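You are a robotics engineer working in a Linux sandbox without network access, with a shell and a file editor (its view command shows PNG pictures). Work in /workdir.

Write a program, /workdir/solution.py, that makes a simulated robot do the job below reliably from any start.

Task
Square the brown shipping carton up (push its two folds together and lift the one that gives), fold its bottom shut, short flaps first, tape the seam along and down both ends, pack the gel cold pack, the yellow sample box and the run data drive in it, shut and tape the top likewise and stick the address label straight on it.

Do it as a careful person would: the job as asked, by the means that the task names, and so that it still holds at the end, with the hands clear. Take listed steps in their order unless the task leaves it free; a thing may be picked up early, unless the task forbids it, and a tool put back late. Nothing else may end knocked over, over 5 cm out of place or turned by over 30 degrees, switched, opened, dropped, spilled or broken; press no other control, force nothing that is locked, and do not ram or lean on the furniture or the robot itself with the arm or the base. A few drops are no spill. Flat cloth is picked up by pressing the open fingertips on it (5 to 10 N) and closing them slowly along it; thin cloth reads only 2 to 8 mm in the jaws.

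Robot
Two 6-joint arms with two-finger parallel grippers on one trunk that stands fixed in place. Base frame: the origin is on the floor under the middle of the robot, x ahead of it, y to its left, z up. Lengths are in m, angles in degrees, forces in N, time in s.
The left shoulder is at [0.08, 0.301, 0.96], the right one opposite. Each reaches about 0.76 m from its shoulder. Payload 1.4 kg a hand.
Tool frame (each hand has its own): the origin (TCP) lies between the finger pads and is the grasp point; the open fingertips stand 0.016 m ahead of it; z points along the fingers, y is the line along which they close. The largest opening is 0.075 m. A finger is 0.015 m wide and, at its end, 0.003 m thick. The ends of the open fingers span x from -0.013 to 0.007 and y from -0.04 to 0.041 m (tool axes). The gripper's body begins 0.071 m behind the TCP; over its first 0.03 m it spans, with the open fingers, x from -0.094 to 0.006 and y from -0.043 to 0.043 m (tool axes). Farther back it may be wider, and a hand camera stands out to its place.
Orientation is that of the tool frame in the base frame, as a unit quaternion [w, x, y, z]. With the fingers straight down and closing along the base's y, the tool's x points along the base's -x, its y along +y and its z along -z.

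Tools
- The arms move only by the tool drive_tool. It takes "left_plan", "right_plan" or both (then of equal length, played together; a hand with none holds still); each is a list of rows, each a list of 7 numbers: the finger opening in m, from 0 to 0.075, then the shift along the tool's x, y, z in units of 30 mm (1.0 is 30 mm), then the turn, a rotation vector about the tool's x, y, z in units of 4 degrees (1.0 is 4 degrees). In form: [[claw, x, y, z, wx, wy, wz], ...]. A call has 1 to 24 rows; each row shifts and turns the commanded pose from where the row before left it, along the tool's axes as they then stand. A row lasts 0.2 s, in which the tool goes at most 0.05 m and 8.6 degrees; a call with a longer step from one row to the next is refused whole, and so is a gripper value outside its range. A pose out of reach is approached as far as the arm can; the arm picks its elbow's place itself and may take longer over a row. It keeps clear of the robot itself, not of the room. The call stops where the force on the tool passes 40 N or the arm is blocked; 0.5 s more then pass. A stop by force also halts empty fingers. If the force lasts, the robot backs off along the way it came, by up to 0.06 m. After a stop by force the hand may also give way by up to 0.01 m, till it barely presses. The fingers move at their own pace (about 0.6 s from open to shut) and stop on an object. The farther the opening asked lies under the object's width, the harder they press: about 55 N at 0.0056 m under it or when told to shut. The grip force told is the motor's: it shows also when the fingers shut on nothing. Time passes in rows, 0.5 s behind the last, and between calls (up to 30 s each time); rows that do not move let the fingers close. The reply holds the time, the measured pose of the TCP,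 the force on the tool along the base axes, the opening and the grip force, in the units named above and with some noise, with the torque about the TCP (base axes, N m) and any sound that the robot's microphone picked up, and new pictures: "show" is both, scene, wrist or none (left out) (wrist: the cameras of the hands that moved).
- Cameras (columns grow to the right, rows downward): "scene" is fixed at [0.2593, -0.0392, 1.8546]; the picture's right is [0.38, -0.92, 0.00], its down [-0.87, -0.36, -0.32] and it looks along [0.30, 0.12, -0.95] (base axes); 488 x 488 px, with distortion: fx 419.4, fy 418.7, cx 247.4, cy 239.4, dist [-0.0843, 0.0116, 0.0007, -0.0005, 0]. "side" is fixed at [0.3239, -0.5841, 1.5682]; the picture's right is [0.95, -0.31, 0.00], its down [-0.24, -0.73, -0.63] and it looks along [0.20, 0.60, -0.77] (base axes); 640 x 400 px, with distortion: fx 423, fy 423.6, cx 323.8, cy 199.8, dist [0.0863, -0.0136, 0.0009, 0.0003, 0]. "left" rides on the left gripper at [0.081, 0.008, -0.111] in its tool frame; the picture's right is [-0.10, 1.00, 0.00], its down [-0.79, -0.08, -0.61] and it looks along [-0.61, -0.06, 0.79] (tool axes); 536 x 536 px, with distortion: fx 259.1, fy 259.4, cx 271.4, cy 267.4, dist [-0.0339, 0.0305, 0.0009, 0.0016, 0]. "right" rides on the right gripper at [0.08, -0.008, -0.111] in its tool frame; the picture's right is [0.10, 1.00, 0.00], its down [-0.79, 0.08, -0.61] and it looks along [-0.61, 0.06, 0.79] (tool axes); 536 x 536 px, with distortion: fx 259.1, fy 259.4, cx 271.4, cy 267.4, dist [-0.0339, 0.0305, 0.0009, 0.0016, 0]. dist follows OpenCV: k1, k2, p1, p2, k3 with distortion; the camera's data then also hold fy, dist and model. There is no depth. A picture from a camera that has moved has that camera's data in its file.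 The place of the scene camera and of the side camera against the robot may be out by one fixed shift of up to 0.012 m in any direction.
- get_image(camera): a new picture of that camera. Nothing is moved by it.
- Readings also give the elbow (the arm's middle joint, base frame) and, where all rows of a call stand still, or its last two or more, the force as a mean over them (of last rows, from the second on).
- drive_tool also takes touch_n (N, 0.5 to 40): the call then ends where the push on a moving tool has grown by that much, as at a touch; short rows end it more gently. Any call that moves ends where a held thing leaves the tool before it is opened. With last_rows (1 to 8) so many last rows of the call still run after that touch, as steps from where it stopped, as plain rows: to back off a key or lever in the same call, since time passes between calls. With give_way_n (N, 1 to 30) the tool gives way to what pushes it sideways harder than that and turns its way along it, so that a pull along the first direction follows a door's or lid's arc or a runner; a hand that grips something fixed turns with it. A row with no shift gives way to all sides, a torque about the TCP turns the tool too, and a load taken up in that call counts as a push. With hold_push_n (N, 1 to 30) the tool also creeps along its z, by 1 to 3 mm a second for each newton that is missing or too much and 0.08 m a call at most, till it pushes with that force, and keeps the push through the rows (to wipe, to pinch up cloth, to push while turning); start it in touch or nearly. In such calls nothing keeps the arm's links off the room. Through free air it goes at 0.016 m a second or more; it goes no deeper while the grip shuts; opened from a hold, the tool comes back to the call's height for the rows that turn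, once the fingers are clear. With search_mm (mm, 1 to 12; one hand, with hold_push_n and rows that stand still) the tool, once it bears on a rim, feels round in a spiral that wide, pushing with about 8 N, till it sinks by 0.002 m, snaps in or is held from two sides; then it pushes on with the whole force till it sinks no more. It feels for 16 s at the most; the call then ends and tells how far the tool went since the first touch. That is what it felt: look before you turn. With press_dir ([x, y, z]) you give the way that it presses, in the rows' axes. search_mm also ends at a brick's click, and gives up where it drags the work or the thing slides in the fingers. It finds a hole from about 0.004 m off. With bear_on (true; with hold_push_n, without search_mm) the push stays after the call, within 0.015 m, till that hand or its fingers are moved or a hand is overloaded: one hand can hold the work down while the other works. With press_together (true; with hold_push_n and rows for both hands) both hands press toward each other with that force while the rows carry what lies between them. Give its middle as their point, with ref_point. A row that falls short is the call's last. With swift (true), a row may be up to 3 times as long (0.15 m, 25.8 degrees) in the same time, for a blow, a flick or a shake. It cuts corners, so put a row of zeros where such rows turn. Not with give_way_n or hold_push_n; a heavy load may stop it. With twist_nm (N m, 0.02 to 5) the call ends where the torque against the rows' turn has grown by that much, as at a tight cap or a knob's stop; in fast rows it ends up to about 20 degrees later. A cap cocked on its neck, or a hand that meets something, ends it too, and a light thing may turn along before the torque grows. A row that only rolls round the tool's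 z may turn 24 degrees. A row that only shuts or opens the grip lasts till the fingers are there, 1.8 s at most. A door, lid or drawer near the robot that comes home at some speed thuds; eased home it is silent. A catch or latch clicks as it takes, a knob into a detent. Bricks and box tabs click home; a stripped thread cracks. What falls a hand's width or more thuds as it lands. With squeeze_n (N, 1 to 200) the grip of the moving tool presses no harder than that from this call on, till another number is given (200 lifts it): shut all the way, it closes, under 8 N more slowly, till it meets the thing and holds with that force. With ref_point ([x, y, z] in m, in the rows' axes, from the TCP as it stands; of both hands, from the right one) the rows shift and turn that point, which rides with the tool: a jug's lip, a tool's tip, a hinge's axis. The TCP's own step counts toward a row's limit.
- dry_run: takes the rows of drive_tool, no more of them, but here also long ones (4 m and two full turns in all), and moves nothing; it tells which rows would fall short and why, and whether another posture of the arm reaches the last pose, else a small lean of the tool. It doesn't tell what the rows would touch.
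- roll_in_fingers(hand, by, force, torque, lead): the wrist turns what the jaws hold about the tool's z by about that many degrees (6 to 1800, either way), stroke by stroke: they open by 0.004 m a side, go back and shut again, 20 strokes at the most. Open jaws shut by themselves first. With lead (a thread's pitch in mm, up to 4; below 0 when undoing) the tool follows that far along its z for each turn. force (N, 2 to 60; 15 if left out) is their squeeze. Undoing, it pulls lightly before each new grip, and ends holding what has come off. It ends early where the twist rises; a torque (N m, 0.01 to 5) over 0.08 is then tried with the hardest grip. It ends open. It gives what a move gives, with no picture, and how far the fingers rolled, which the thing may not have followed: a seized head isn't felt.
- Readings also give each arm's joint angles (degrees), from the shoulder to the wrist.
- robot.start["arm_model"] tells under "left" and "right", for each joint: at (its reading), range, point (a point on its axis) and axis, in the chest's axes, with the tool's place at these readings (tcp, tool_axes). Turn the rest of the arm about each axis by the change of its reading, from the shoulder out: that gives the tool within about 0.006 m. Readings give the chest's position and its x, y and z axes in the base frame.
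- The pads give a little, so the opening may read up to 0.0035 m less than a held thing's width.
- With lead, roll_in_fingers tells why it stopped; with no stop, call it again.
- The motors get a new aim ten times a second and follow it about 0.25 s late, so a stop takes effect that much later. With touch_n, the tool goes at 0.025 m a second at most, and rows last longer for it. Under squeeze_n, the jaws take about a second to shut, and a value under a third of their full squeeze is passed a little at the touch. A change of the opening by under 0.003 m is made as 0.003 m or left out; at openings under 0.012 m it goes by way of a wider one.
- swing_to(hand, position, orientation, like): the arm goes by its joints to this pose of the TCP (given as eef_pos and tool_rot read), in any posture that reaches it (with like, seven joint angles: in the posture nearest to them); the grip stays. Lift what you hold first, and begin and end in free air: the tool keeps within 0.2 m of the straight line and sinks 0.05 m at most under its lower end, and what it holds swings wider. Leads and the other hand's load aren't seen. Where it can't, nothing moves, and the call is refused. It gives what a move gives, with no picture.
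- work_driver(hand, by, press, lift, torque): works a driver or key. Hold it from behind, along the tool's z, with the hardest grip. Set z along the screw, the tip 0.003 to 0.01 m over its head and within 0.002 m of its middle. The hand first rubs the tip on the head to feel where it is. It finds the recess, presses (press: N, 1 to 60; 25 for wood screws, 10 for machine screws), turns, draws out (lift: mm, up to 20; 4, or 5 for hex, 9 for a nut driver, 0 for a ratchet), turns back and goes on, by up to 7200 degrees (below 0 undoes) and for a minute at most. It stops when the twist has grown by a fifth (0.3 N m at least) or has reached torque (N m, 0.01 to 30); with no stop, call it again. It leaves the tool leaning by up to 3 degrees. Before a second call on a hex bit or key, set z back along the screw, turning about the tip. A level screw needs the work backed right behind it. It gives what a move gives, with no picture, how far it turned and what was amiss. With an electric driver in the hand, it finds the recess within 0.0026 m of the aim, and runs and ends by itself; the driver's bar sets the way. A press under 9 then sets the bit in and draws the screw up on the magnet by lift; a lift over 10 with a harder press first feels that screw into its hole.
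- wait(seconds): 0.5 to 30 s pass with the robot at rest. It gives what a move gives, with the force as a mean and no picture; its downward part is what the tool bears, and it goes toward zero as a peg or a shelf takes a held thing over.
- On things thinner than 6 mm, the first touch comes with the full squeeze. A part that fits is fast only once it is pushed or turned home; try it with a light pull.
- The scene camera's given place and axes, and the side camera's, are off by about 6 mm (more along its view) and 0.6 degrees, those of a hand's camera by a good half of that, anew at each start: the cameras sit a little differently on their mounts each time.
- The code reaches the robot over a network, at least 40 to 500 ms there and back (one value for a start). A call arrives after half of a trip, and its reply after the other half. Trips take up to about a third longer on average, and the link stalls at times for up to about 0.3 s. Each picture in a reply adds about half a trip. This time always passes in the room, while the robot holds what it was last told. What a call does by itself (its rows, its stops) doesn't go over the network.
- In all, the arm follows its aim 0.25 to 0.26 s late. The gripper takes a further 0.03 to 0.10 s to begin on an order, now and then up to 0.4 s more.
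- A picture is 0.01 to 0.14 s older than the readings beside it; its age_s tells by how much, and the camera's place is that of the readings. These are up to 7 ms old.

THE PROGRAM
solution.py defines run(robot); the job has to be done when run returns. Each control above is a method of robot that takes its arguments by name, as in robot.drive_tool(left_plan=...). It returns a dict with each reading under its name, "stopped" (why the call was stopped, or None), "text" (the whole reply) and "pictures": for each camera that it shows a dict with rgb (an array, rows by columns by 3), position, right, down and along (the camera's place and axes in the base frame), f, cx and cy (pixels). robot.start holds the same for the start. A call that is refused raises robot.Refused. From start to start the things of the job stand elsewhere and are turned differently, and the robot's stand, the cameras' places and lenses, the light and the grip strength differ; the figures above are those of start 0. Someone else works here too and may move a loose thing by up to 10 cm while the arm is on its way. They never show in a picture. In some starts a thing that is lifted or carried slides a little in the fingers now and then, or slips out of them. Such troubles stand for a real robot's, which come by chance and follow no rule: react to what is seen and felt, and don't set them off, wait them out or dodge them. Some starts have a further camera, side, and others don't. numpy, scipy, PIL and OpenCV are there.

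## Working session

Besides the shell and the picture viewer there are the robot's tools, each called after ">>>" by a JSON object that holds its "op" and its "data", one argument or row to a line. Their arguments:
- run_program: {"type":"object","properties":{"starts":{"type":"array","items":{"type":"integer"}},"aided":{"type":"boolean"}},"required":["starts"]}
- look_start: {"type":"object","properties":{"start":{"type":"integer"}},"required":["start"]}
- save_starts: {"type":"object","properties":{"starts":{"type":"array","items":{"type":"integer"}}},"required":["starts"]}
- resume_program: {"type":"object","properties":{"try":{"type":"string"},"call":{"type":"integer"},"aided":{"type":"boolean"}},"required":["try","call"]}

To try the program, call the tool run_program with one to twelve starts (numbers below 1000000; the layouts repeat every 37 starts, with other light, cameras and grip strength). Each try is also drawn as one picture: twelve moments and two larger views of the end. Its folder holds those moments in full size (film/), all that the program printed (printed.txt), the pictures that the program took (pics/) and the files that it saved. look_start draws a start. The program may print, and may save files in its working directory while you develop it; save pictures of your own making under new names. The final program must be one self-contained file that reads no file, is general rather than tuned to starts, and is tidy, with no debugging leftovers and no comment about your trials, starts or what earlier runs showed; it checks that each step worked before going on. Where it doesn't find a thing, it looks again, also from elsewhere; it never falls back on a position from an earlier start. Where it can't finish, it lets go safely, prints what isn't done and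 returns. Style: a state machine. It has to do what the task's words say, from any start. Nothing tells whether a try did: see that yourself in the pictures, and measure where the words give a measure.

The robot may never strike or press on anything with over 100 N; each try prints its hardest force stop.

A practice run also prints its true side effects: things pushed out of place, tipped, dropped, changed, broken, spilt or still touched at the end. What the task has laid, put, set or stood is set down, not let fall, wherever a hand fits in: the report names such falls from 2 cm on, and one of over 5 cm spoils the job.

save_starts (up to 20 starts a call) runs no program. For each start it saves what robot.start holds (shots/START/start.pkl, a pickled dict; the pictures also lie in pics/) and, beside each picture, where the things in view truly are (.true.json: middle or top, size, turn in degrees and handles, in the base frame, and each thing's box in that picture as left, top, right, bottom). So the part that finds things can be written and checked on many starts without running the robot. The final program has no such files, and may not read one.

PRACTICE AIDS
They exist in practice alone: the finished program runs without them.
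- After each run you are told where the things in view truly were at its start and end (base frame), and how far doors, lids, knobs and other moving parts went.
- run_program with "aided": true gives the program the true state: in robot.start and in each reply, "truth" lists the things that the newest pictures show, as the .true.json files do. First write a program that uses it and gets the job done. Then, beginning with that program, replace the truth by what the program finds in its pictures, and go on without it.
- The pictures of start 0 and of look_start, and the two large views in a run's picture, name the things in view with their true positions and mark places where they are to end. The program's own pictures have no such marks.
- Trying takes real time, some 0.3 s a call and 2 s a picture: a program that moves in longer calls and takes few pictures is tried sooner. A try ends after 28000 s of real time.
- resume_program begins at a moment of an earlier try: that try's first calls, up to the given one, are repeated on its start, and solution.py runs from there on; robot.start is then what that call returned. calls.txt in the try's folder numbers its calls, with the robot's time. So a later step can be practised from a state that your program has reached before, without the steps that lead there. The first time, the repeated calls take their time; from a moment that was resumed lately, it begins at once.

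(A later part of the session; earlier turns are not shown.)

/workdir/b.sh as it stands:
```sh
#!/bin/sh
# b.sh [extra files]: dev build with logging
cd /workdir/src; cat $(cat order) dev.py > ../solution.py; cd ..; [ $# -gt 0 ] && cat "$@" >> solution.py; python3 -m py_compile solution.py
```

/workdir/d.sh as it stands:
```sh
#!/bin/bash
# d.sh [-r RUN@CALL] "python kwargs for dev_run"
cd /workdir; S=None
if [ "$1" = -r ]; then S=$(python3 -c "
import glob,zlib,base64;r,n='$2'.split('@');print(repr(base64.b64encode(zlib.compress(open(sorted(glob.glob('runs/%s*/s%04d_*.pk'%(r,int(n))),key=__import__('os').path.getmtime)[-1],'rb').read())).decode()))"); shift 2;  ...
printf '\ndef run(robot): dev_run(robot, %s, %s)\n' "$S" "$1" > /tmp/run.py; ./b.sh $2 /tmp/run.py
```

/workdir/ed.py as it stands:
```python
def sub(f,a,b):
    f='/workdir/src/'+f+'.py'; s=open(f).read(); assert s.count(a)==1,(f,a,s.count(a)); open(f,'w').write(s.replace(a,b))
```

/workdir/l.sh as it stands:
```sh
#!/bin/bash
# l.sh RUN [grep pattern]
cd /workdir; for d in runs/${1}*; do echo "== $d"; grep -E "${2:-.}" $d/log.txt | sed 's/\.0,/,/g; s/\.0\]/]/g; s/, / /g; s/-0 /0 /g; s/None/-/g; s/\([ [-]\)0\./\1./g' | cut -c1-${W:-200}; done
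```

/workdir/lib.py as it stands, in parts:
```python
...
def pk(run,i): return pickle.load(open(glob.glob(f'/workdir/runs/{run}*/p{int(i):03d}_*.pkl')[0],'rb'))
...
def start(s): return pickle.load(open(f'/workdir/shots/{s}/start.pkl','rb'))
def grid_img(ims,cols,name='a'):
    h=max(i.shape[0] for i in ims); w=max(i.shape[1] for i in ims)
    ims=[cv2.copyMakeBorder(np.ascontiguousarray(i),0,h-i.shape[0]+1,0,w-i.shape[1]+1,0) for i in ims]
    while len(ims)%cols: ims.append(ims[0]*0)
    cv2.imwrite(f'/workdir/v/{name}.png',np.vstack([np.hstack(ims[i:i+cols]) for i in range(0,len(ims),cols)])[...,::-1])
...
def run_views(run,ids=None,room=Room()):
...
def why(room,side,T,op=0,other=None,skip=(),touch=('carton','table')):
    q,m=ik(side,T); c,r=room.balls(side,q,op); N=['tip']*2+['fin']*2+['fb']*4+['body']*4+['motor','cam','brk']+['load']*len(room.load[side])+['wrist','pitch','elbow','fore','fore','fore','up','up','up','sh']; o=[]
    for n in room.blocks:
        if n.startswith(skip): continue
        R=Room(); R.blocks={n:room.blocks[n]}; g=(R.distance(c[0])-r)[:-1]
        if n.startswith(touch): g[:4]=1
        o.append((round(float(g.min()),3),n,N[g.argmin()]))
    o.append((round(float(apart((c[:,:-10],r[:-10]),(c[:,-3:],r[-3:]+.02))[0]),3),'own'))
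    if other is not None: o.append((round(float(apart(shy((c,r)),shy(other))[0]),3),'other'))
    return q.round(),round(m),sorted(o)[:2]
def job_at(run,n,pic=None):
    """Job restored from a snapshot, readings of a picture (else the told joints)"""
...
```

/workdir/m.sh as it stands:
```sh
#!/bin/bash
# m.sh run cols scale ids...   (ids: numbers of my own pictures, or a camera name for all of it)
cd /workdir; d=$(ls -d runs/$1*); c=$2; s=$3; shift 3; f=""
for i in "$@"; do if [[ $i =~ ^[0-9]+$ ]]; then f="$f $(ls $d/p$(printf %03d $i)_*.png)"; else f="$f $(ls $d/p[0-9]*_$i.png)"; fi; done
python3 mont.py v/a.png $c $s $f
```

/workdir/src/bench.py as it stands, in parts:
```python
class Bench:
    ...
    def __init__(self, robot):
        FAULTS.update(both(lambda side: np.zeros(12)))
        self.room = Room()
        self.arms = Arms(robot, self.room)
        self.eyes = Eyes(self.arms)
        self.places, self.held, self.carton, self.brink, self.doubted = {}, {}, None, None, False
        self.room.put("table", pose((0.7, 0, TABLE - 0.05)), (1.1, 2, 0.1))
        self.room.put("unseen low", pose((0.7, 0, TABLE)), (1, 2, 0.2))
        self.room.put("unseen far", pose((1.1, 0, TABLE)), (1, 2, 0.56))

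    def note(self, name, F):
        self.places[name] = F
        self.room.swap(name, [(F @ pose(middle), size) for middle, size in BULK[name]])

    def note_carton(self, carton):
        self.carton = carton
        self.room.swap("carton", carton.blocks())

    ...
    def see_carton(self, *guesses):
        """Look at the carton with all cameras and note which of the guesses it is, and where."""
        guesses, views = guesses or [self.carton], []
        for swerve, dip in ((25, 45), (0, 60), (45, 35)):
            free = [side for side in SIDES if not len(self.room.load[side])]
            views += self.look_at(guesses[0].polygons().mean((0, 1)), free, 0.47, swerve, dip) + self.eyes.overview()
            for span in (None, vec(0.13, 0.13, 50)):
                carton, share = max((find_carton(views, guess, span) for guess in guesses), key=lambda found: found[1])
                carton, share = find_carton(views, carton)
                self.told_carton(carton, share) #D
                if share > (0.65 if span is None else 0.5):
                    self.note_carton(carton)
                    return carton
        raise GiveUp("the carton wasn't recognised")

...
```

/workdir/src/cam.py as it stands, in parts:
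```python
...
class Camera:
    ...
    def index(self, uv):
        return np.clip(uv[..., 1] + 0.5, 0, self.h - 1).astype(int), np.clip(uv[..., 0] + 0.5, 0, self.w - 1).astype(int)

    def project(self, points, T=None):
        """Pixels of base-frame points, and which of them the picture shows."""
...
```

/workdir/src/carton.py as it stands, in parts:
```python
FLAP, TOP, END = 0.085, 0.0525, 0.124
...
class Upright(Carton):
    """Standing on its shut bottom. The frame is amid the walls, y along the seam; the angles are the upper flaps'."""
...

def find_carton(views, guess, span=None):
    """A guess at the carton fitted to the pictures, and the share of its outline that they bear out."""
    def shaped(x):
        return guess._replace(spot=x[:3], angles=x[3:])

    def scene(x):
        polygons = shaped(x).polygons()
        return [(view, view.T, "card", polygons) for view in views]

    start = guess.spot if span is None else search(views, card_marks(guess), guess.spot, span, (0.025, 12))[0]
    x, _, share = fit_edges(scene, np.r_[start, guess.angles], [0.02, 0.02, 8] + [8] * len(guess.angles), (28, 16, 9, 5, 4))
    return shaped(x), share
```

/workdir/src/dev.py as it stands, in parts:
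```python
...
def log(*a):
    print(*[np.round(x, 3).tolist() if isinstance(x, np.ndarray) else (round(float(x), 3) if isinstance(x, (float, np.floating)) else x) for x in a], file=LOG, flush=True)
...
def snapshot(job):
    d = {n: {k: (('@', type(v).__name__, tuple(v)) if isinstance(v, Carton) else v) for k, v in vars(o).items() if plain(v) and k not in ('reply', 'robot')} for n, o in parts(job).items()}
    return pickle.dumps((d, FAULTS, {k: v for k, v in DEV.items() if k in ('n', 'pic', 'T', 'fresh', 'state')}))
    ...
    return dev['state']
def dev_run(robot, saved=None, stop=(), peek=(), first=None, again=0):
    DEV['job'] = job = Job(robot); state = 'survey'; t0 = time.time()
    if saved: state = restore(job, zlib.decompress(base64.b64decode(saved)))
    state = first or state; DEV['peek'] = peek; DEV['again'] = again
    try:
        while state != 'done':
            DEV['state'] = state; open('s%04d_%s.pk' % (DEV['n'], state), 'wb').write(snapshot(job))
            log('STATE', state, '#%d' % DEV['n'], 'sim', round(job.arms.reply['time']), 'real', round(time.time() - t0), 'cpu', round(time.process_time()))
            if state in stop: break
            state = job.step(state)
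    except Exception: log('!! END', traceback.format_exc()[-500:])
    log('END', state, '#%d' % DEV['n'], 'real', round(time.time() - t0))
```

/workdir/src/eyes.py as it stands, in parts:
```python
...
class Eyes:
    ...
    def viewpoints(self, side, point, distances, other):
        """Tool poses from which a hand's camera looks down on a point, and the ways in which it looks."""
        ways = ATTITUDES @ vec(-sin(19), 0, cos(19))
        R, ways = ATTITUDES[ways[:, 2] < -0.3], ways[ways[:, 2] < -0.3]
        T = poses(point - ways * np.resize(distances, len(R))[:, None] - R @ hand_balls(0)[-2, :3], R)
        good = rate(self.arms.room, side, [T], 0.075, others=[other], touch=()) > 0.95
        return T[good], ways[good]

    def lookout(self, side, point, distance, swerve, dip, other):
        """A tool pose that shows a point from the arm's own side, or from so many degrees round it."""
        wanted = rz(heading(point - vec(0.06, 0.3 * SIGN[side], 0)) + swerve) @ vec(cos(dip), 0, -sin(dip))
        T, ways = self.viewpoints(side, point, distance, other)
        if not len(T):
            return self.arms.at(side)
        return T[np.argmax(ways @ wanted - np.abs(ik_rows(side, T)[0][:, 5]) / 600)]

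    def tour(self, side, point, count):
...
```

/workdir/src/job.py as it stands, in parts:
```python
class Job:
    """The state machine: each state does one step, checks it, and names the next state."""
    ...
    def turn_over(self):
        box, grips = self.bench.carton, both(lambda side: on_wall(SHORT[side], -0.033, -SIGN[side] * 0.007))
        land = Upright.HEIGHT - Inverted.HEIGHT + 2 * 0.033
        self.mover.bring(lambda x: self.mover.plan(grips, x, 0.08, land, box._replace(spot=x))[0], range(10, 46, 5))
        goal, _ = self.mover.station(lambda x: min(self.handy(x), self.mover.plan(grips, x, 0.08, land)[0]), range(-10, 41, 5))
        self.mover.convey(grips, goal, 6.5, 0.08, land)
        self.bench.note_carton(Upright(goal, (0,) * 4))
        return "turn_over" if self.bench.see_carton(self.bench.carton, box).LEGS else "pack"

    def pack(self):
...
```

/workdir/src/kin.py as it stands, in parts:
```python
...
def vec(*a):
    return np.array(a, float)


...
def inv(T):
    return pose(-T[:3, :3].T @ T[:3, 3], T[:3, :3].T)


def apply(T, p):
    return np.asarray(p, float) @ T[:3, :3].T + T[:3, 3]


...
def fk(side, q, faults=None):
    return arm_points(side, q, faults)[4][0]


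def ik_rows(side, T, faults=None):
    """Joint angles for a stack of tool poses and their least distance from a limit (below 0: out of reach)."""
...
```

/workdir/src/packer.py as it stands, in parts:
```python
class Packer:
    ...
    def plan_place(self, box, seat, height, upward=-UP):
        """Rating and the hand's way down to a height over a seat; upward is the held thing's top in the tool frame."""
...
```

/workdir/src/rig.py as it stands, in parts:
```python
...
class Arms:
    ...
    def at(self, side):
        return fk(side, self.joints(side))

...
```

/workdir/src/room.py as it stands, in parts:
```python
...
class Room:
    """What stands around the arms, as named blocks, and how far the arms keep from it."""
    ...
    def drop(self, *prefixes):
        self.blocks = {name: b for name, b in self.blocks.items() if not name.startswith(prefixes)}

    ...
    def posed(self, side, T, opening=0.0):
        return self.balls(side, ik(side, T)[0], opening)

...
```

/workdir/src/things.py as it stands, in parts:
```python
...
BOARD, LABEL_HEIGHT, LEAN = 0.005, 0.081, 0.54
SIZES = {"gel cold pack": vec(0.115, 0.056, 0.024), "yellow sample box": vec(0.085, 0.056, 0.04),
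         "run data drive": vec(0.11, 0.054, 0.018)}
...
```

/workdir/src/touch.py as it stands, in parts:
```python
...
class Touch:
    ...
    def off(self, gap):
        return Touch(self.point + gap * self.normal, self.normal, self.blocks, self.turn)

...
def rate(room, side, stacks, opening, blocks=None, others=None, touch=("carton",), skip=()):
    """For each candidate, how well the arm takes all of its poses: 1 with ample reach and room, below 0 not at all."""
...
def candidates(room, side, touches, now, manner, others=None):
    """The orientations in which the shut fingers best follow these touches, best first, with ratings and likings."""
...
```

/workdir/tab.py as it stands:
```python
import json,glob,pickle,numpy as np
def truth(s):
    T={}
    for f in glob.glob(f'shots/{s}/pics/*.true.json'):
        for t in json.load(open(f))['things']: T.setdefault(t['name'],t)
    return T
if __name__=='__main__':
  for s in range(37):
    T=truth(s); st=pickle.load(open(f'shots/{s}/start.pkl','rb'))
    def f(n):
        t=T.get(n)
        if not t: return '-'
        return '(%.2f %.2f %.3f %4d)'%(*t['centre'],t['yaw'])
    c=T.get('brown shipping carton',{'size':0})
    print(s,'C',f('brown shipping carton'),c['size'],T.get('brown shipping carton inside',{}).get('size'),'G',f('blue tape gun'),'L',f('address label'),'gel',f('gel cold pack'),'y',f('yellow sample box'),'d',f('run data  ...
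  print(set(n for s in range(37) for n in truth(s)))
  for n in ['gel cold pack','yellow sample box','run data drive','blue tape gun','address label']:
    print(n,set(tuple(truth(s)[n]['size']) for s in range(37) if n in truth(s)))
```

View /workdir/v/a.png

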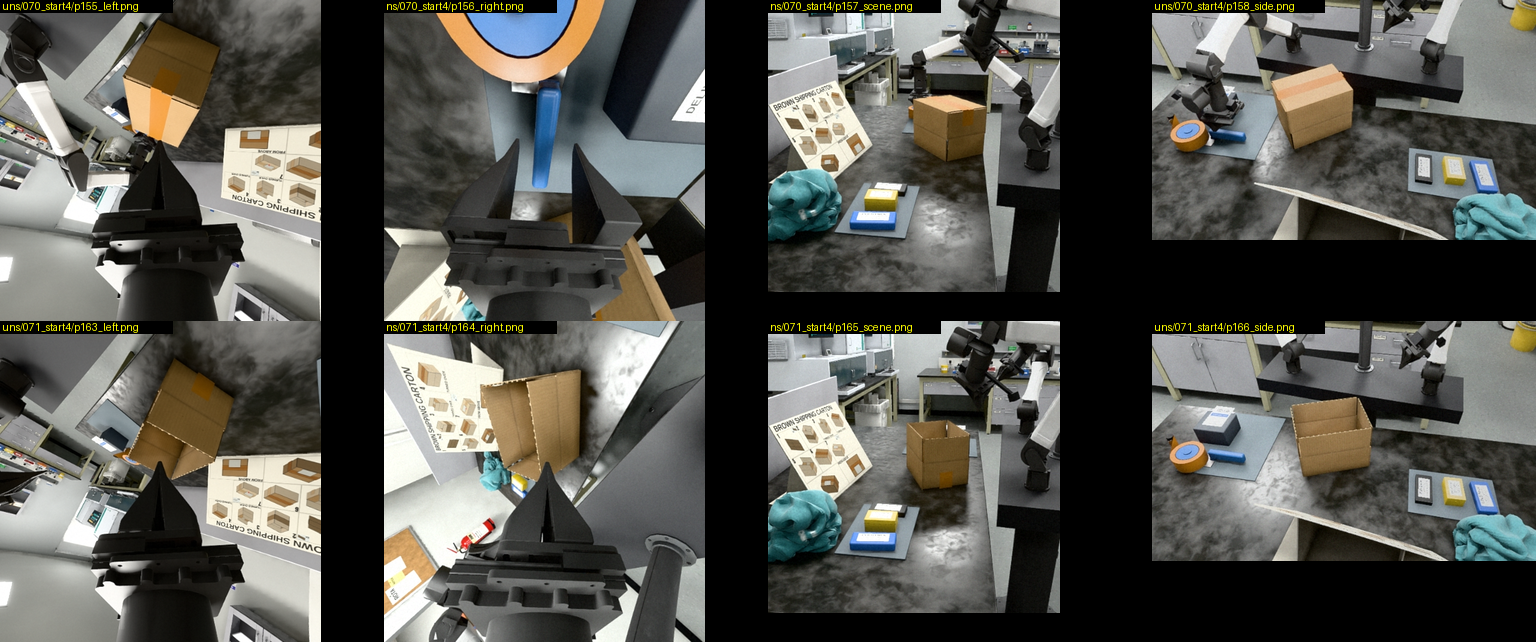

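```bash
cd /workdir && cat > /tmp/e.py <<'EOF'
from ed import sub
sub('carton', """def find_carton(""", """def shows_tape(views, carton):
    \"\"\"Whether a stripe of deeper orange than the card runs along the seam on the top of the shut carton.\"\"\"
    points = apply(carton.frame, np.array([[(x, y, TOP) for y in np.linspace(-0.1, 0.1, 21)] for x in (-0.04, -0.012, 0.012, 0.04)]))
    for view in views:
        uv, seen = view.project(points)
        depth = (np.log(view.rgb[view.index(uv)] + 10.0) @ (1, 0, -1))[:, seen.all(0)]
        if depth.shape[1] > 7 and (np.minimum(depth[1] - depth[0], depth[2] - depth[3]) > 0.1).mean() > 0.75:
            return True
    return False


def find_carton(""")
sub('bench', """                    self.note_carton(carton)
                    return carton""", """                    self.note_carton(carton)
                    self.views = views
                    return carton""")
sub('bench', "self.places, self.held, self.carton, self.brink, self.doubted = {}, {}, None, None, False", "self.places, self.held, self.views = {}, {}, []\n        self.carton, self.brink, self.doubted = None, None, False")
sub('job', """        return "turn_over" if self.bench.see_carton(self.bench.carton, box).LEGS else "pack"
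""", """        unturned = box._replace(spot=self.bench.see_carton().spot)
        if not shows_tape(self.bench.views, unturned):
            return "pack"
        self.bench.note_carton(unturned)
        return "turn_over"
""")
sub('eyes', """        T, ways = self.viewpoints(side, point, distance, other)
        if not len(T):
            return self.arms.at(side)
        return T[np.argmax(ways @ wanted - np.abs(ik_rows(side, T)[0][:, 5]) / 600)]
""", """        for share in (1, 0.85, 0.7):
            T, ways = self.viewpoints(side, point, share * distance, other)
            if len(T):
                return T[np.argmax(ways @ wanted - np.abs(ik_rows(side, T)[0][:, 5]) / 600)]
        return self.arms.at(side)
""")
sub('dev', "k not in ('reply', 'robot')", "k not in ('reply', 'robot', 'views', 'entries')")
sub('dev', "again=0):", "again=0, most=3):")
sub('dev', "            if state in stop: break\n", "            if state in stop or job.visits[state] >= most + 3 * (state == 'square'): break\n")
EOF
PYTHONPATH=. python3 /tmp/e.py && cat > /tmp/x.py <<'EOF'

def fix(s): s.bench.note_carton(Upright(s.bench.carton.spot,(0,)*4)); return 'pack'
Job.fix=fix
EOF
./d.sh -r 071@387 "first='fix', peek=('tuck','short_flaps','long_flaps'), stop=('turn_gun',)" /tmp/x.py && echo ok
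```

```text
ok
```

```bash
cd /workdir; ls runs | tail -3; tail -c 200 solution.py; grep -c shows_tape solution.py
```

```text
069_start4
070_start4
071_start4
68uvvPjd2fLdyfbd2fndyfge7PPpmf4dlDBrn/PNL9GeP++2nuz1mZC3pYyNLMj1dCvnNflTk92hQJOSD/6DSgf1RQlHP5y5t5DwOd2+/I2OivY2v+P5fQPQU=', first='fix', peek=('tuck','short_flaps','long_flaps'), stop=('turn_gun',))
2
```

>>> {"op": "resume_program", "data": {
  "try": "071_start4",
  "call": 387,
  "aided": true
}}

```text
start 4: the program ran to its end; ended at 721 s after 15 calls; force stops 0; side effects: parcel cold is still touched; picture: runs/072_start4/film.png
truly, at the start (base frame, m): brown shipping carton middle [0.413, 0.067, 0.742], turned -55.0 degrees; gel cold pack middle [0.467, 0.517, 0.757], turned -168.0 degrees; brown shipping carton inside top [0.376, 0.041, 0.828], turned -55.0 degrees; yellow sample box middle [0.476, 0.425, 0.765], turned -171.0 degrees; run data drive middle [0.485, 0.333, 0.754], turned -175.0 degrees; address label middle [0.399, -0.475, 0.821], turned -84.0 degrees; brown shipping carton front bottom flap middle [0.336, 0.013, 0.742], turned to 0.0 degrees (shut 90.0, open 0.0); brown shipping carton left bottom flap middle [0.319, 0.044, 0.749], turned to 0.0 degrees (shut 90.0, open 0.0); brown shipping carton back bottom flap middle [0.434, -0.126, 0.752], turned to 0.0 degrees (shut 90.0, open 0.0); outgoing goods board middle [0.476, 0.425, 0.742], turned -174.0 degrees; brown shipping carton left top flap middle [0.466, 0.148, 0.749], turned to 0.0 degrees (shut 90.0, open 0.0); brown shipping carton left wall middle [0.392, 0.096, 0.749], turned to 2.0 degrees (shut 90.0, open 0.0); brown shipping carton front top flap middle [0.489, 0.121, 0.742],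 turned to 0.0 degrees (shut 90.0, open 0.0); brown shipping carton back wall middle [0.511, -0.072, 0.752], turned to 178.0 degrees (shut 90.0, open 0.0); blue tape gun middle [0.427, -0.317, 0.774], turned 16.0 degrees; brown shipping carton back top flap middle [0.587, -0.018, 0.752], turned to 0.0 degrees (shut 90.0, open 0.0)
truly, at the end (base frame, m): brown shipping carton middle [0.479, 0.028, 0.792], turned -62.0 degrees; gel cold pack middle [0.465, 0.517, 0.822], turned -167.0 degrees; yellow sample box middle [0.476, 0.425, 0.765], turned -171.0 degrees; run data drive middle [0.485, 0.333, 0.754], turned -175.0 degrees; address label middle [0.399, -0.475, 0.821], turned -84.0 degrees; outgoing goods board middle [0.476, 0.425, 0.742], turned -174.0 degrees; teal lab t-shirt middle [0.663, 0.53, 0.784], its own corners (two of the hem, then the upper outer ends) [[0.68, 0.438, 0.743], [0.643, 0.539, 0.742], [0.799, 0.463, 0.752], [0.61, 0.456, 0.741]], the middle of its top edge [0.683, 0.643, 0.744], 12% lying open; label feeder middle [0.425, -0.472, 0.782], turned -84.0 degrees; packing tool board middle [0.446, -0.395, 0.742], turned -84.0 degrees; brown shipping carton left wall middle [0.347, 0.092, 0.792], turned to 87.8 degrees (shut 90.0, open 0.0); brown shipping carton left top flap middle [0.347, 0.092, 0.882], turned to 0.1 degrees (shut 90.0, open 0.0); blue tape gun middle [0.568, -0.452, 0.774], turned -85.0 degrees
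truly, parts that move: brown shipping carton front bottom flap turns from 90 (shut) to 0 (open) degrees: 0 at the start, 0 to 90.2 on the way, 90.2 at the end; brown shipping carton left bottom flap turns from 90 (shut) to 0 (open) degrees: 0 at the start, 0 to 90 on the way, 90 at the end; brown shipping carton back bottom flap turns from 90 (shut) to 0 (open) degrees: 0 at the start, 0 to 90.3 on the way, 90.2 at the end; brown shipping carton left top flap turns from 90 (shut) to 0 (open) degrees: 0 at the start, 0 to 0.1 on the way, 0.1 at the end; brown shipping carton left wall turns from 90 (shut) to 0 (open) degrees: 2 at the start, 2 to 87.8 on the way, 87.8 at the end; brown shipping carton front top flap turns from 90 (shut) to 0 (open) degrees: 0 at the start, 0 to 0.6 on the way, 0.6 at the end; brown shipping carton back wall turns from 90 (shut) to 0 (open) degrees: 178 at the start, 92.2 to 178 on the way, 92.2 at the end; brown shipping carton back top flap turns from 90 (shut) to 0 (open) degrees: 0 at the start, 0 to 1.4 on the way, 1.3 at the end
```

```bash
cd /workdir && W=190 ./l.sh 072 | tail -20
```

```text
station [.4 -.01 30] .835
find gel cold pack p169 [.468 .521 13.004] err [1 4 1] .84 .93 True
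glance gel cold pack p172 .755 .794
pick gel cold pack .694 [0 0 -1] width .056
rating pack the carton -.55
!! END 2246 in dev_run
    state = job.step(state)
  File "solution.py" line 2163 in step
    return getattr(self state)()
           ~~~~~~~~~~~~~~~~~~~~^^
  File "solution.py" line 2132 in pack
    packer.place()
    ~~~~~~~~~~~~^^
  File "solution.py" line 1935 in place
    needs(value "pack the carton")
    ~~~~~^^^^^^^^^^^^^^^^^^^^^^^^^^
  File "solution.py" line 1314 in needs
    raise GiveUp("the arms can't reach to " + what)
<run_path>.GiveUp: the arms can't reach to pack the carton
END pack #402 real 51
```

```bash
cd /workdir && cat > /tmp/e.py <<'EOF'
from ed import sub
sub('room', """    def balls(self, side""", """    def empty_handed(self):
        \"\"\"A copy to plan in, with nothing held.\"\"\"
        room = Room()
        room.blocks = dict(self.blocks)
        return room

    def balls(self, side""")
sub('taper', """        room = Room()
        room.blocks = self.room.blocks
""", """        room = self.room.empty_handed()
""")
sub('packer', 'value = rate(self.room, "left", stacks, 0.066', 'value = rate(self.room.empty_handed(), "left", stacks, 0.066')
sub('packer', """        self.room.drop(name)
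        R, value, _ = candidates(self.room, "left", [start.off(0.04), start, end], arms.at("left")[:3, :3], end_on)
        self.bench.note(name, F)
""", """        room.drop(name)
        R, value, _ = candidates(room, "left", [start.off(0.04), start, end], arms.at("left")[:3, :3], end_on)
""")
sub('packer', "arms, F = self.arms, self.bench.places[name]\n", "arms, room, F = self.arms, self.room.empty_handed(), self.bench.places[name]\n")
sub('packer', """        T = box.frame @ seat @ pinch
""", """        room, T = self.room.empty_handed(), box.frame @ seat @ pinch
""")
sub('packer', 'reach = rate(self.room, "right"', 'reach = rate(room, "right"')
sub('packer', '[self.room.posed("right", stacks[i][0])', '[room.posed("right", stacks[i][0])')
sub('packer', 'candidates(self.room, "left", dabs', 'candidates(room, "left", dabs')
EOF
PYTHONPATH=. python3 /tmp/e.py && ./d.sh -r 071@387 "first='fix', peek=('tuck','short_flaps','long_flaps'), stop=('turn_gun',)" /tmp/x.py && echo ok
```

```text
ok
```

>>> {"op": "resume_program", "data": {
  "try": "071_start4",
  "call": 387,
  "aided": true
}}

```text
start 4: the program ran to its end; ended at 920 s after 145 calls; force stops 0; side effects: parcel back top is still touched; parcel drive is still touched; picture: runs/073_start4/film.png
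truly, at the start (base frame, m): brown shipping carton middle [0.413, 0.067, 0.742], turned -55.0 degrees; gel cold pack middle [0.467, 0.517, 0.757], turned -168.0 degrees; brown shipping carton inside top [0.376, 0.041, 0.828], turned -55.0 degrees; yellow sample box middle [0.476, 0.425, 0.765], turned -171.0 degrees; run data drive middle [0.485, 0.333, 0.754], turned -175.0 degrees; address label middle [0.399, -0.475, 0.821], turned -84.0 degrees; brown shipping carton front bottom flap middle [0.336, 0.013, 0.742], turned to 0.0 degrees (shut 90.0, open 0.0); brown shipping carton left bottom flap middle [0.319, 0.044, 0.749], turned to 0.0 degrees (shut 90.0, open 0.0); brown shipping carton back bottom flap middle [0.434, -0.126, 0.752], turned to 0.0 degrees (shut 90.0, open 0.0); outgoing goods board middle [0.476, 0.425, 0.742], turned -174.0 degrees; brown shipping carton left top flap middle [0.466, 0.148, 0.749], turned to 0.0 degrees (shut 90.0, open 0.0); brown shipping carton left wall middle [0.392, 0.096, 0.749], turned to 2.0 degrees (shut 90.0, open 0.0); brown shipping carton front top flap middle [0.489, 0.121, 0.742], turned to 0.0 degrees (shut 90.0, open 0.0); brown shipping carton back wall middle [0.511, -0.072, 0.752], turned to 178.0 degrees (shut 90.0, open 0.0); blue tape gun middle [0.427, -0.317, 0.774], turned 16.0 degrees; brown shipping carton back top flap middle [0.587, -0.018, 0.752], turned to 0.0 degrees (shut 90.0, open 0.0)
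truly, at the end (base frame, m): brown shipping carton middle [0.485, 0.016, 0.792], turned -60.0 degrees; gel cold pack middle [0.456, -0.021, 0.759], turned 118.0 degrees; yellow sample box middle [0.389, -0.056, 0.766], turned 123.0 degrees; run data drive middle [0.434, 0.0, 0.78], turned 118.0 degrees; address label middle [0.399, -0.475, 0.821], turned -84.0 degrees; brown shipping carton back top flap middle [0.344, -0.071, 0.886], turned to 10.1 degrees (shut 90.0, open 0.0); brown shipping carton front bottom flap middle [0.448, -0.005, 0.742], turned to 90.0 degrees (shut 90.0, open 0.0); brown shipping carton right top flap middle [0.45, -0.098, 0.842], turned to 86.3 degrees (shut 90.0, open 0.0); brown shipping carton front top flap middle [0.485, 0.016, 0.886], turned to 0.4 degrees (shut 90.0, open 0.0); brown shipping carton back bottom flap middle [0.375, -0.054, 0.742], turned to 90.0 degrees (shut 90.0, open 0.0); brown shipping carton right bottom flap middle [0.45, -0.098, 0.745], turned to 89.7 degrees (shut 90.0, open 0.0); brown shipping carton left top flap middle [0.372, 0.042, 0.854], turned to 69.2 degrees (shut 90.0, open 0.0); brown shipping carton right wall middle [0.472, -0.135, 0.792], turned to 88.1 degrees (shut 90.0, open 0.0); brown shipping carton back wall middle [0.338, -0.075, 0.792], turned to 91.9 degrees (shut 90.0, open 0.0); brown shipping carton left wall middle [0.35, 0.076, 0.792], turned to 88.0 degrees (shut 90.0, open 0.0); packing tool board middle [0.446, -0.395, 0.742], turned -84.0 degrees
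truly, parts that move: brown shipping carton front bottom flap turns from 90 (shut) to 0 (open) degrees: 0 at the start, 0 to 90.2 on the way, 90 at the end; brown shipping carton left bottom flap turns from 90 (shut) to 0 (open) degrees: 0 at the start, 0 to 90 on the way, 89.9 at the end; brown shipping carton back bottom flap turns from 90 (shut) to 0 (open) degrees: 0 at the start, 0 to 90.2 on the way, 90 at the end; brown shipping carton left top flap turns from 90 (shut) to 0 (open) degrees: 0 at the start, 0 to 115.1 on the way, 69.2 at the end; brown shipping carton left wall turns from 90 (shut) to 0 (open) degrees: 2 at the start, 2 to 88 on the way, 88 at the end; brown shipping carton front top flap turns from 90 (shut) to 0 (open) degrees: 0 at the start, 0 to 0.6 on the way, 0.4 at the end; brown shipping carton back wall turns from 90 (shut) to 0 (open) degrees: 178 at the start, 91.9 to 178 on the way, 91.9 at the end; brown shipping carton back top flap turns from 90 (shut) to 0 (open) degrees: 0 at the start, 0 to 10.1 on the way, 10.1 at the end
```

```bash
cd /workdir && W=170 ./l.sh 073 | grep -v "glance\|station\|rating" | awk '/^   \[/{n++; if(n%3) next} 1' | head -70
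```

```text
== runs/073_start4
STATE fix #387 sim 693 real 0 cpu 1
STATE pack #387 sim 693 real 0 cpu 1
find gel cold pack p169 [.467 .521 12.965] err [0 4 1] .84 .94 True
pick gel cold pack .694 [0 0 -1] width .056
  >>#410 ['the left forearm leant on something up to 7 N']
item gel co p177 [36 -12 -13] yaw 1 tilt 14 [.759 .799] tcp [37 -8 -11] [-1 3 -4] 0 in [.403 -.015 .751 29]
  >>#413 ['the left forearm leant on something up to 7 N']
item gel co p179 [36 -16 -33] yaw 1 tilt 0 [.747 .771] tcp [15 15 197] [0 0 1] 0 in [.403 -.015 .748 29]
STATE pack #417 sim 744 real 102 cpu 3
find yellow sample box p182 [.476 .427 8.289] err [0 2 -1] .81 .91 True
pick yellow sample box .915 [0 0 -1] width .056
  >>#441 ['the left forearm leant on something up to 5 N']
item yellow p190 [-24 -15 -10] yaw 0 tilt 7 [.756 .807] tcp [-26 -11 -12] [-2 1 -5] 0 in [.403 -.015 .748 29]
  >>#444 ['the left forearm leant on something up to 5 N']
item yellow p192 [-27 -16 -26] yaw 2 tilt 3 [.744 .788] tcp [-17 7 199] [0 0 1] 0 in [.403 -.016 .748 29]
STATE pack #448 sim 792 real 196 cpu 4
find run data drive p195 [.486 .335 5.153] err [1 2 0] .83 .66 True
pick run data drive 1.0 [0 0 -1] width .054
item run da p203 [33 11 -6] yaw 1 tilt 12 [.77 .802] tcp [33 13 4] [0 0 -2] 0 in [.403 -.016 .748 29]
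item run da p205 [34 12 -12] yaw 0 tilt 0 [.771 .789] tcp [17 15 200] [0 0 0] 0 in [.403 -.016 .748 29]
STATE short_flaps #478 sim 838 real 282 cpu 6
   [17 24] l [-8 106 107] [0 -3 0] r [2 -102 104] [-1 4 -2]
   [35 55] l [-7 86 103] [0 -5 -4] r [0 -75 83] [0 2 -5]
   [63 84] l [-6 64 82] [0 -3 -5] r [-1 -65 57] [0 0 -5]
   [87 122] l [-3 65 56] [0 1 -5] r [-1 -73 23] [0 -4 -3]
   [107 148] l [-3 71 38] [0 3 -3] r [-1 -90 9] [0 -5 -3]
   [114 161] l [-4 72 32] [0 3 -3] r [-1 -103 7] [0 -8 -5]
   [113 160] l [-3 71 33] [0 3 -3] r [-4 -97 1] [0 -7 -6]
   [114 160] l [-3 72 32] [0 3 -3] r [-5 -96 -2] [0 -7 -6]
   [114 161] l [-3 72 32] [0 3 -3] r [-6 -97 -1] [0 -8 -6]
   folded l [-2 71 33] [0 2 -3] r [-7 -97 -1] [0 -8 -6] p210 in [.403 -.016 .748 29] tilt 90 wall 88 b [- 90 90 -] t [115 141 0 0]
reached [112.895 160.982]
SEE p214 Upright [.414 -.029 30.683] [3 63 1 100] .92 | in [.403 -.016 .748 29] tilt 90 wall 88 b [- 90 90 90] t [84 86 0 0]
STATE tuck #521 sim 897 real 406 cpu 7
   pinned l [31 -9 -6] [0 0 -17] r [-126 -22 113] [0 0 -0] p219 in [.403 -.016 .748 29] tilt 90 wall 88 b [- 90 90 90] t [83 86 0 0]
!! END    state = job.step(state)
  File "solution.py" line 2167 in step
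    return getattr(self state)()
           ~~~~~~~~~~~~~~~~~~~~^^
  File "solution.py" line 2072 in tuck
    self.folder.tuck()
    ~~~~~~~~~~~~~~~~^^
  File "solution.py" line 1662 in tuck
    reached = self.bend({"right": LONG["right"]} hands [self.TUCK])
  File "solution.py" line 1619 in bend
    if (reached > ends - 3).all():
                  ~~~~~^~~
TypeError: unsupported operand type(s) for -: 'list' and 'int'
END tuck #532 real 448
```

```bash
cd /workdir && cat > /tmp/a.py <<'EOF'
from lib import *
job=job_at('073',387); b=job.bench; P=job.packer; print(b.carton)
for n,h in zip(SIZES,(.02,.024,.044)):
    v,path=P.plan_place(b.carton,P.SEATS[n],h)
    k=[i for i in range(len(P.ENTRIES)) if np.allclose((inv(b.carton.frame)@path[0])[:3,:3],P.entries[1][i]) and np.allclose((inv(b.carton.frame)@path[4])[:3,:3],P.entries[0][i])]
    print(n,round(v,2),P.ENTRIES[k[0]],why(b.room,'left',path[4],.066,touch=('table',)))
B=Upright(vec(.403,-.015,29),(0,)*4)
for i in (176,189):
    q=np.delete(pk('073',i)['r']['left_joint angles'],2); c,r=b.room.balls('left',q,.056); print(q,(apply(inv(B.frame),c[0])[12:18]*1000).round())
EOF
./p /tmp/a.py; cat crop.py | head -8; ./m.sh 073 4 0.7 176 177 189 190
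```

```text
Upright(spot=array([ 0.404, -0.015, 27.035]), angles=(0, 0, 0, 0))
gel cold pack 0.28 [-90.  -5.  12.  15.   0.] (array([ 44.,  65.,  54.,  60., 101., -18.]), 27, [(0.006, 'carton 0', 'fin'), (0.013, 'carton 3', 'cam')])
yellow sample box 0.22 [-90.   0.  -8.  15.   0.] (array([ 45.,  62.,  58.,  60.,  80., -18.]), 28, [(0.004, 'carton 4', 'fin'), (0.008, 'carton 5', 'fb')])
run data drive 0.28 [-90.  -5.  12.  15.   0.] (array([ 44.,  64.,  52.,  63., 101., -18.]), 25, [(0.006, 'carton 0', 'fin'), (0.008, 'carton 1', 'fb')])
[ 44.6  63.2  54.2  55.9  99.8 -18. ] [[  8. -51. 111.]
 [ 13.  73.  96.]
 [ 10.  23. 107.]
 [ -2. -51. 152.]
 [ -3. -45. 225.]
 [-71. 191. 283.]]
[ 45.1  61.4  56.7  58.1  80.3 -18.1] [[-13. -46. 115.]
 [-10.  77.  92.]
 [-11.  27. 107.]
 [ -8. -44. 156.]
 [ -9. -42. 230.]
 [-74. 195. 290.]]
import sys,glob,pickle,numpy as np,cv2
# crop.py RUN cols half scale ids... : crops round the carton
run,cols,half,sc=sys.argv[1],int(sys.argv[2]),int(sys.argv[3]),float(sys.argv[4]); out=[]
exec(open('/workdir/src/kin.py').read()); exec(open('/workdir/src/cam.py').read())
for i in sys.argv[5:]:
    f=glob.glob(f'/workdir/runs/{run}*/p{int(i):03d}_*.png')[0]; d=pickle.load(open(f[:-3]+'pkl','rb')); im=cv2.imread(f)
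    p=np.array(d['T']['inside']['top']); p[2]=0.9; v=p-d['position']; z=v@d['along']
    u=int(d['cx']+d['f']*(v@d['right'])/z); w=int(d['cy']+d['f']*(v@d['down'])/z)
```

View /workdir/v/a.png

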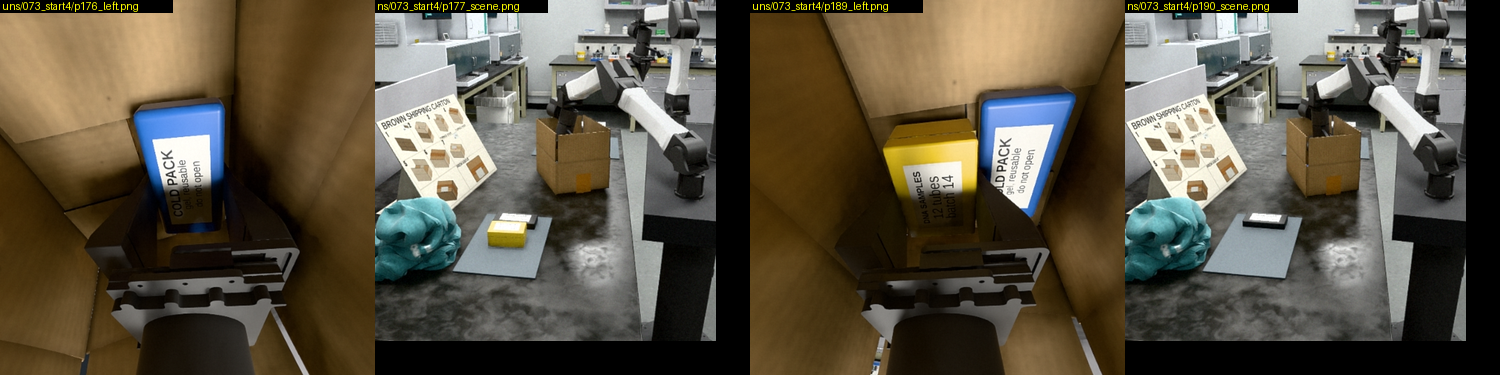

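```bash
cd /workdir && sed -n 140,154p src/kin.py; cat > /tmp/a.py <<'EOF'
from lib import *
room=Room(); ims=[]
for run,i,side in (('073',177,'left'),('073',179,'left'),('073',219,'left'),('071',166,'left'),('070',158,'right'),('070',157,'right')):
    v=run_views(run,[i])[0]; q=np.delete(v.d['r'][side+'_joint angles'],2); c,r=room.balls(side,q,.056); c=c[0]; k=4
    im=cv2.resize(np.clip(v.rgb*1.8,0,255).astype(np.uint8),None,fx=k,fy=k,interpolation=cv2.INTER_CUBIC)
    T=fk(side,q*vec(1,1,1,1,1,0)); m=c[15]-T[:3,0]*.062
    for p,rr,col in [(c[j],r[j],(255,0,0)) for j in (12,13,15,16)]+[(m,.034,(0,255,0))]:
        uv=v.project(p)[0]; cv2.circle(im,tuple(((uv+.5)*k).astype(int)),int(rr*v.K[0,0]/apply(inv(v.T),p)[2]*k),col,1)
    u,w=(v.project(c[15])[0]*k).astype(int); im=cv2.copyMakeBorder(im,300,300,300,300,0); ims.append(im[w+110:w+490,u+110:u+490])
grid_img([i for i in ims if i.size],3)
EOF
./p /tmp/a.py
```

```text
def arm_points(side, Q, faults=None):
    """Shoulder, elbow, wrist pitch joint, wrist centre and tool pose for rows of joint angles."""
    s, base, zero = footing(side, faults)
    Q = np.atleast_2d(Q) + zero
    Y = base[:3, :3] @ spins(2, -s * Q[:, 0])
    shoulder = base[:3, 3] + Y @ vec(0.02, 0, 0)
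    elbow = shoulder + Y @ spins(1, Q[:, 1]) @ vec(0, 0, 0.264)
    pitch = elbow + Y @ spins(1, Q[:, 1] + Q[:, 2]) @ vec(-0.06, 0, 0.245)
    C = Y @ spins(1, Q[:, 1] + Q[:, 2] + Q[:, 3])
    wrist = pitch + C @ vec(0, 0, 0.074)
    T = np.tile(np.eye(4), (len(Q), 1, 1))
    T[:, :3, :3] = C @ spins(0, s * (90 - Q[:, 4])) @ spins(2, -s * Q[:, 5])
    T[:, :3, 3] = wrist + T[:, :3, :3] @ WRIST_TO_TCP
    return shoulder, elbow, pitch, wrist, T
```

View /workdir/v/a.png

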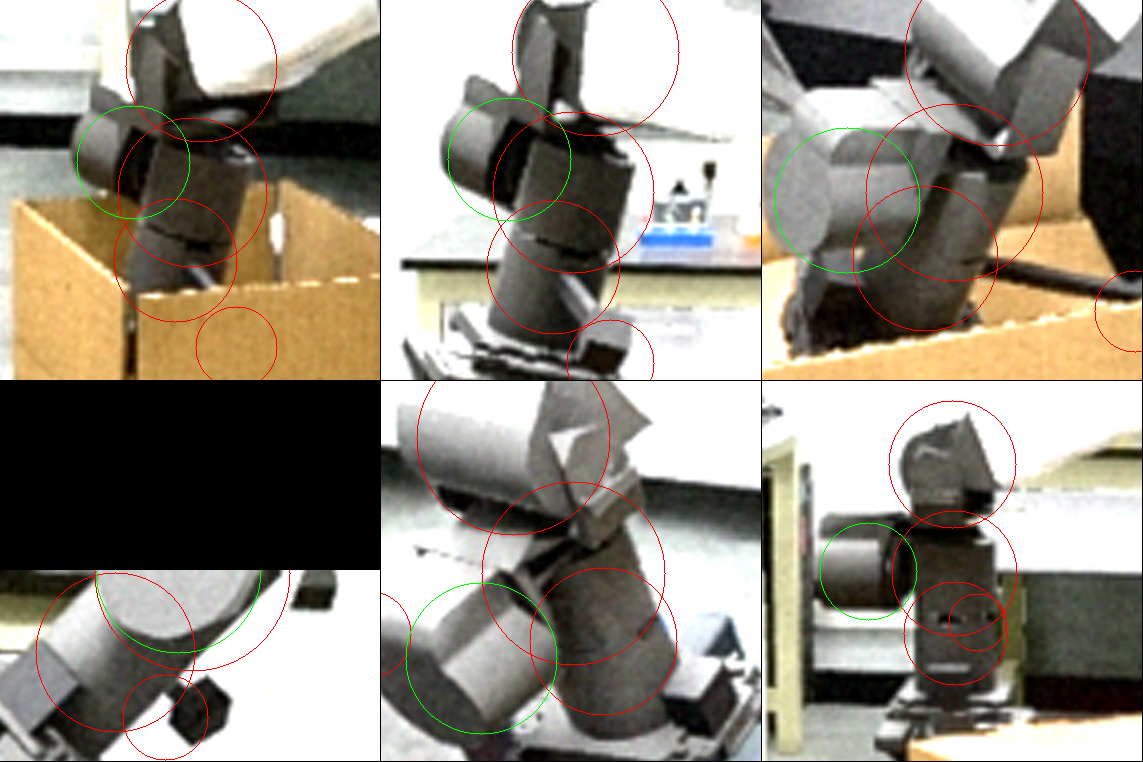

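```bash
cd /workdir && cat > /tmp/e.py <<'EOF'
from ed import sub
sub('kin', "wrist centre and tool pose for rows", "wrist centre, tool pose and the wrist's motor for rows")
sub('kin', "    return shoulder, elbow, pitch, wrist, T\n", "    return shoulder, elbow, pitch, wrist, T, wrist - 0.063 * C[:, :, 0]\n")
sub('room', "shoulder, elbow, pitch, wrist, T = arm", "shoulder, elbow, pitch, wrist, T, motor = arm")
sub('room', "links = [wrist, pitch]", "links = [motor, wrist, pitch]")
sub('room', "hand[:, 3], 0.043, 0.043,", "hand[:, 3], 0.034, 0.043, 0.043,")
sub('room', "(len(radii) - 25), [0.015] * 10]", "(len(radii) - 26), [0.015] * 11]")
sub('room', "(centres[:, :-10], radii[:-10])", "(centres[:, :-11], radii[:-11])")
sub('room', "(0.081, 0, -0.111, 0.022)", "(0.081, 0, -0.111, 0.021)")
sub('packer', "height = BOARD + 0.004 + np.maximum(SIZES[name][2] / 2, -(", "height = BOARD + 0.004 + np.maximum(SIZES[name][2] - 0.002, -(")
sub('packer', "range(-60, 61, 10), range(-15, 16, 5)", "range(-60, 61, 10), range(-10, 11, 5)")
EOF
PYTHONPATH=. python3 /tmp/e.py; sed -i "s/\['wrist','pitch'/['m5','wrist','pitch'/" lib.py; grep -n "arm_points" src/*.py | cut -c1-130
cat > /tmp/a.py <<'EOF'
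from lib import *
job=job_at('073',387); b=job.bench; P=job.packer
for x in ((.4,-.015,27),(.4,.08,0),(.4,.08,27),(.45,.1,10),(.36,.0,0),(.45,.15,35)):
  box=Upright(vec(*x),(0,)*4); b.note_carton(box); print(x)
  for seat,h in (((.034,.006),.026),((.034,-.002),.026),((.034,-.01),.026),((-.034,.004),.042),((.034,.012),.044)):
    v,path=P.plan_place(box,seat,h); M=inv(box.frame)
    k=[i for i in range(len(P.ENTRIES)) if np.allclose((M@path[0])[:3,:3],P.entries[1][i]) and np.allclose((M@path[4])[:3,:3],P.entries[0][i])]
    w=why(b.room,'left',path[4],.066,touch=('table',)); print('  ',seat,round(v,2),P.ENTRIES[k[0]],w[0][5],w[2])
EOF
./p /tmp/a.py
```

```text
src/eyes.py:8:    tips = np.array([arm_points(side, Q, 1e-4 * row)[4][:, :3, 3].ravel() for row in np.eye(13, 12)])
src/kin.py:140:def arm_points(side, Q, faults=None):
src/kin.py:157:    return arm_points(side, q, faults)[4][0]
src/kin.py:189:    T = arm_points(side, np.vstack([q, q + 0.01 * np.eye(6)]))[4]
src/rig.py:212:        T = arm_points(side, Q)[4]
src/room.py:52:        shoulder, elbow, pitch, wrist, T, motor = arm_points(side, Q)
src/room.py:88:            gone = np.r_[0, np.cumsum(np.linalg.norm(np.diff(arm_points(side, Q)[4][:, :3, 3], axis=0), axis=1))]
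src/room.py:89:            outreach = arm_points(side, Q * vec(0, 1, 1, 1, 1, 1), AS_READ)[3][:, 0] - 0.06
(0.4, -0.015, 27)
   (0.034, 0.006) 0.13 [-90.   5.   8.   0.  15.] -21.0 [(0.003, 'carton 3', 'cam'), (0.005, 'carton 0', 'fin')]
   (0.034, -0.002) 0.22 [-90.   5.   8.  15.   0.] -21.0 [(0.004, 'carton 7', 'm5'), (0.005, 'carton 0', 'fin')]
   (0.034, -0.01) 0.31 [-90.  10.  12.   0.  15.] -21.0 [(0.006, 'carton 0', 'fin'), (0.01, 'carton 3', 'cam')]
   (-0.034, 0.004) 0.23 [-90.   5.  -8.  15.   0.] -18.0 [(0.005, 'carton 3', 'cam'), (0.005, 'carton 4', 'fin')]
   (0.034, 0.012) 0.29 [-90.   0.  12.  15.   0.] -19.0 [(0.006, 'carton 0', 'fin'), (0.006, 'carton 3', 'cam')]
(0.4, 0.08, 0)
   (0.034, 0.006) 0.29 [-90.   0.  12.   0.   0.] -53.0 [(0.006, 'carton 0', 'fin'), (0.007, 'carton 1', 'm5')]
   (0.034, -0.002) 0.29 [-90.   0.  12.   0.   0.] -53.0 [(0.006, 'carton 0', 'fin'), (0.007, 'carton 1', 'm5')]
   (0.034, -0.01) 0.3 [-90.   5.  12.   0.   0.] -53.0 [(0.006, 'carton 0', 'fin'), (0.01, 'carton 1', 'fb')]
   (-0.034, 0.004) 0.22 [-90.   0.  -8.   0.  15.] -52.0 [(0.004, 'carton 4', 'fin'), (0.005, 'carton 5', 'fb')]
   (0.034, 0.012) 0.29 [-90.   0.  12.   0.   0.] -54.0 [(0.006, 'carton 0', 'fin'), (0.006, 'carton 3', 'cam')]
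(0.4, 0.08, 27)
   (0.034, 0.006) 0.13 [-90.   5.   8.   0.   0.] -31.0 [(0.003, 'carton 3', 'cam'), (0.005, 'carton 0', 'fin')]
   (0.034, -0.002) 0.3 [-90.   5.  12.   0.   0.] -29.0 [(0.006, 'carton 0', 'fin'), (0.008, 'carton 7', 'm5')]
   (0.034, -0.01) 0.31 [-90.  10.  12.   0.   0.] -30.0 [(0.006, 'carton 0', 'fin'), (0.01, 'carton 3', 'cam')]
   (-0.034, 0.004) 0.23 [-90.   5.  -8.   0.  15.] -27.0 [(0.005, 'carton 3', 'cam'), (0.005, 'carton 4', 'fin')]
   (0.034, 0.012) 0.29 [-90.   0.  12.   0.   0.] -29.0 [(0.006, 'carton 0', 'fin'), (0.006, 'carton 3', 'cam')]
(0.45, 0.1, 10)
   (0.034, 0.006) 0.29 [-90.   0.  12.   0.   0.] -50.0 [(0.006, 'carton 0', 'fin'), (0.009, 'carton 1', 'm5')]
   (0.034, -0.002) 0.3 [-90.   5.  12.   0.   0.] -51.0 [(0.006, 'carton 0', 'fin'), (0.01, 'carton 1', 'fb')]
   (0.034, -0.01) 0.3 [-90.   5.  12.   0.   0.] -50.0 [(0.006, 'carton 0', 'fin'), (0.01, 'carton 1', 'fb')]
   (-0.034, 0.004) 0.22 [-90.   0.  -8.   0.  15.] -49.0 [(0.004, 'carton 4', 'fin'), (0.005, 'carton 5', 'fb')]
   (0.034, 0.012) 0.29 [-90.   0.  12.   0.   0.] -50.0 [(0.006, 'carton 0', 'fin'), (0.006, 'carton 3', 'cam')]
(0.36, 0.0, 0)
   (0.034, 0.006) 0.29 [-90.   0.  12.   0.   0.] -42.0 [(0.006, 'carton 0', 'fin'), (0.006, 'carton 7', 'm5')]
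   (0.034, -0.002) 0.3 [-90.   5.  12.   0.   0.] -43.0 [(0.006, 'carton 0', 'fin'), (0.01, 'carton 1', 'fb')]
   (0.034, -0.01) 0.3 [-90.   5.  12.   0.   0.] -42.0 [(0.006, 'carton 0', 'fin'), (0.009, 'carton 7', 'm5')]
   (-0.034, 0.004) 0.22 [-90.   0.  -8.   0.  15.] -41.0 [(0.004, 'carton 4', 'fin'), (0.005, 'carton 5', 'fb')]
   (0.034, 0.012) 0.29 [-90.   0.  12.   0.   0.] -43.0 [(0.006, 'carton 0', 'fin'), (0.006, 'carton 3', 'cam')]
(0.45, 0.15, 35)
   (0.034, 0.006) 0.13 [-90.   5.   8.   0.   0.] -34.0 [(0.003, 'carton 3', 'cam'), (0.005, 'carton 0', 'fin')]
   (0.034, -0.002) 0.3 [-90.   5.  12.   0.   0.] -33.0 [(0.006, 'carton 0', 'fin'), (0.01, 'carton 1', 'fb')]
   (0.034, -0.01) 0.31 [-90.  10.  12.   0.   0.] -34.0 [(0.006, 'carton 0', 'fin'), (0.01, 'carton 3', 'cam')]
   (-0.034, 0.004) 0.23 [-90.   5.  -8.   0.  15.] -31.0 [(0.005, 'carton 3', 'cam'), (0.005, 'carton 4', 'fin')]
   (0.034, 0.012) 0.29 [-90.   0.  12.   0.   0.] -33.0 [(0.006, 'carton 0', 'fin'), (0.006, 'carton 3', 'cam')]
```

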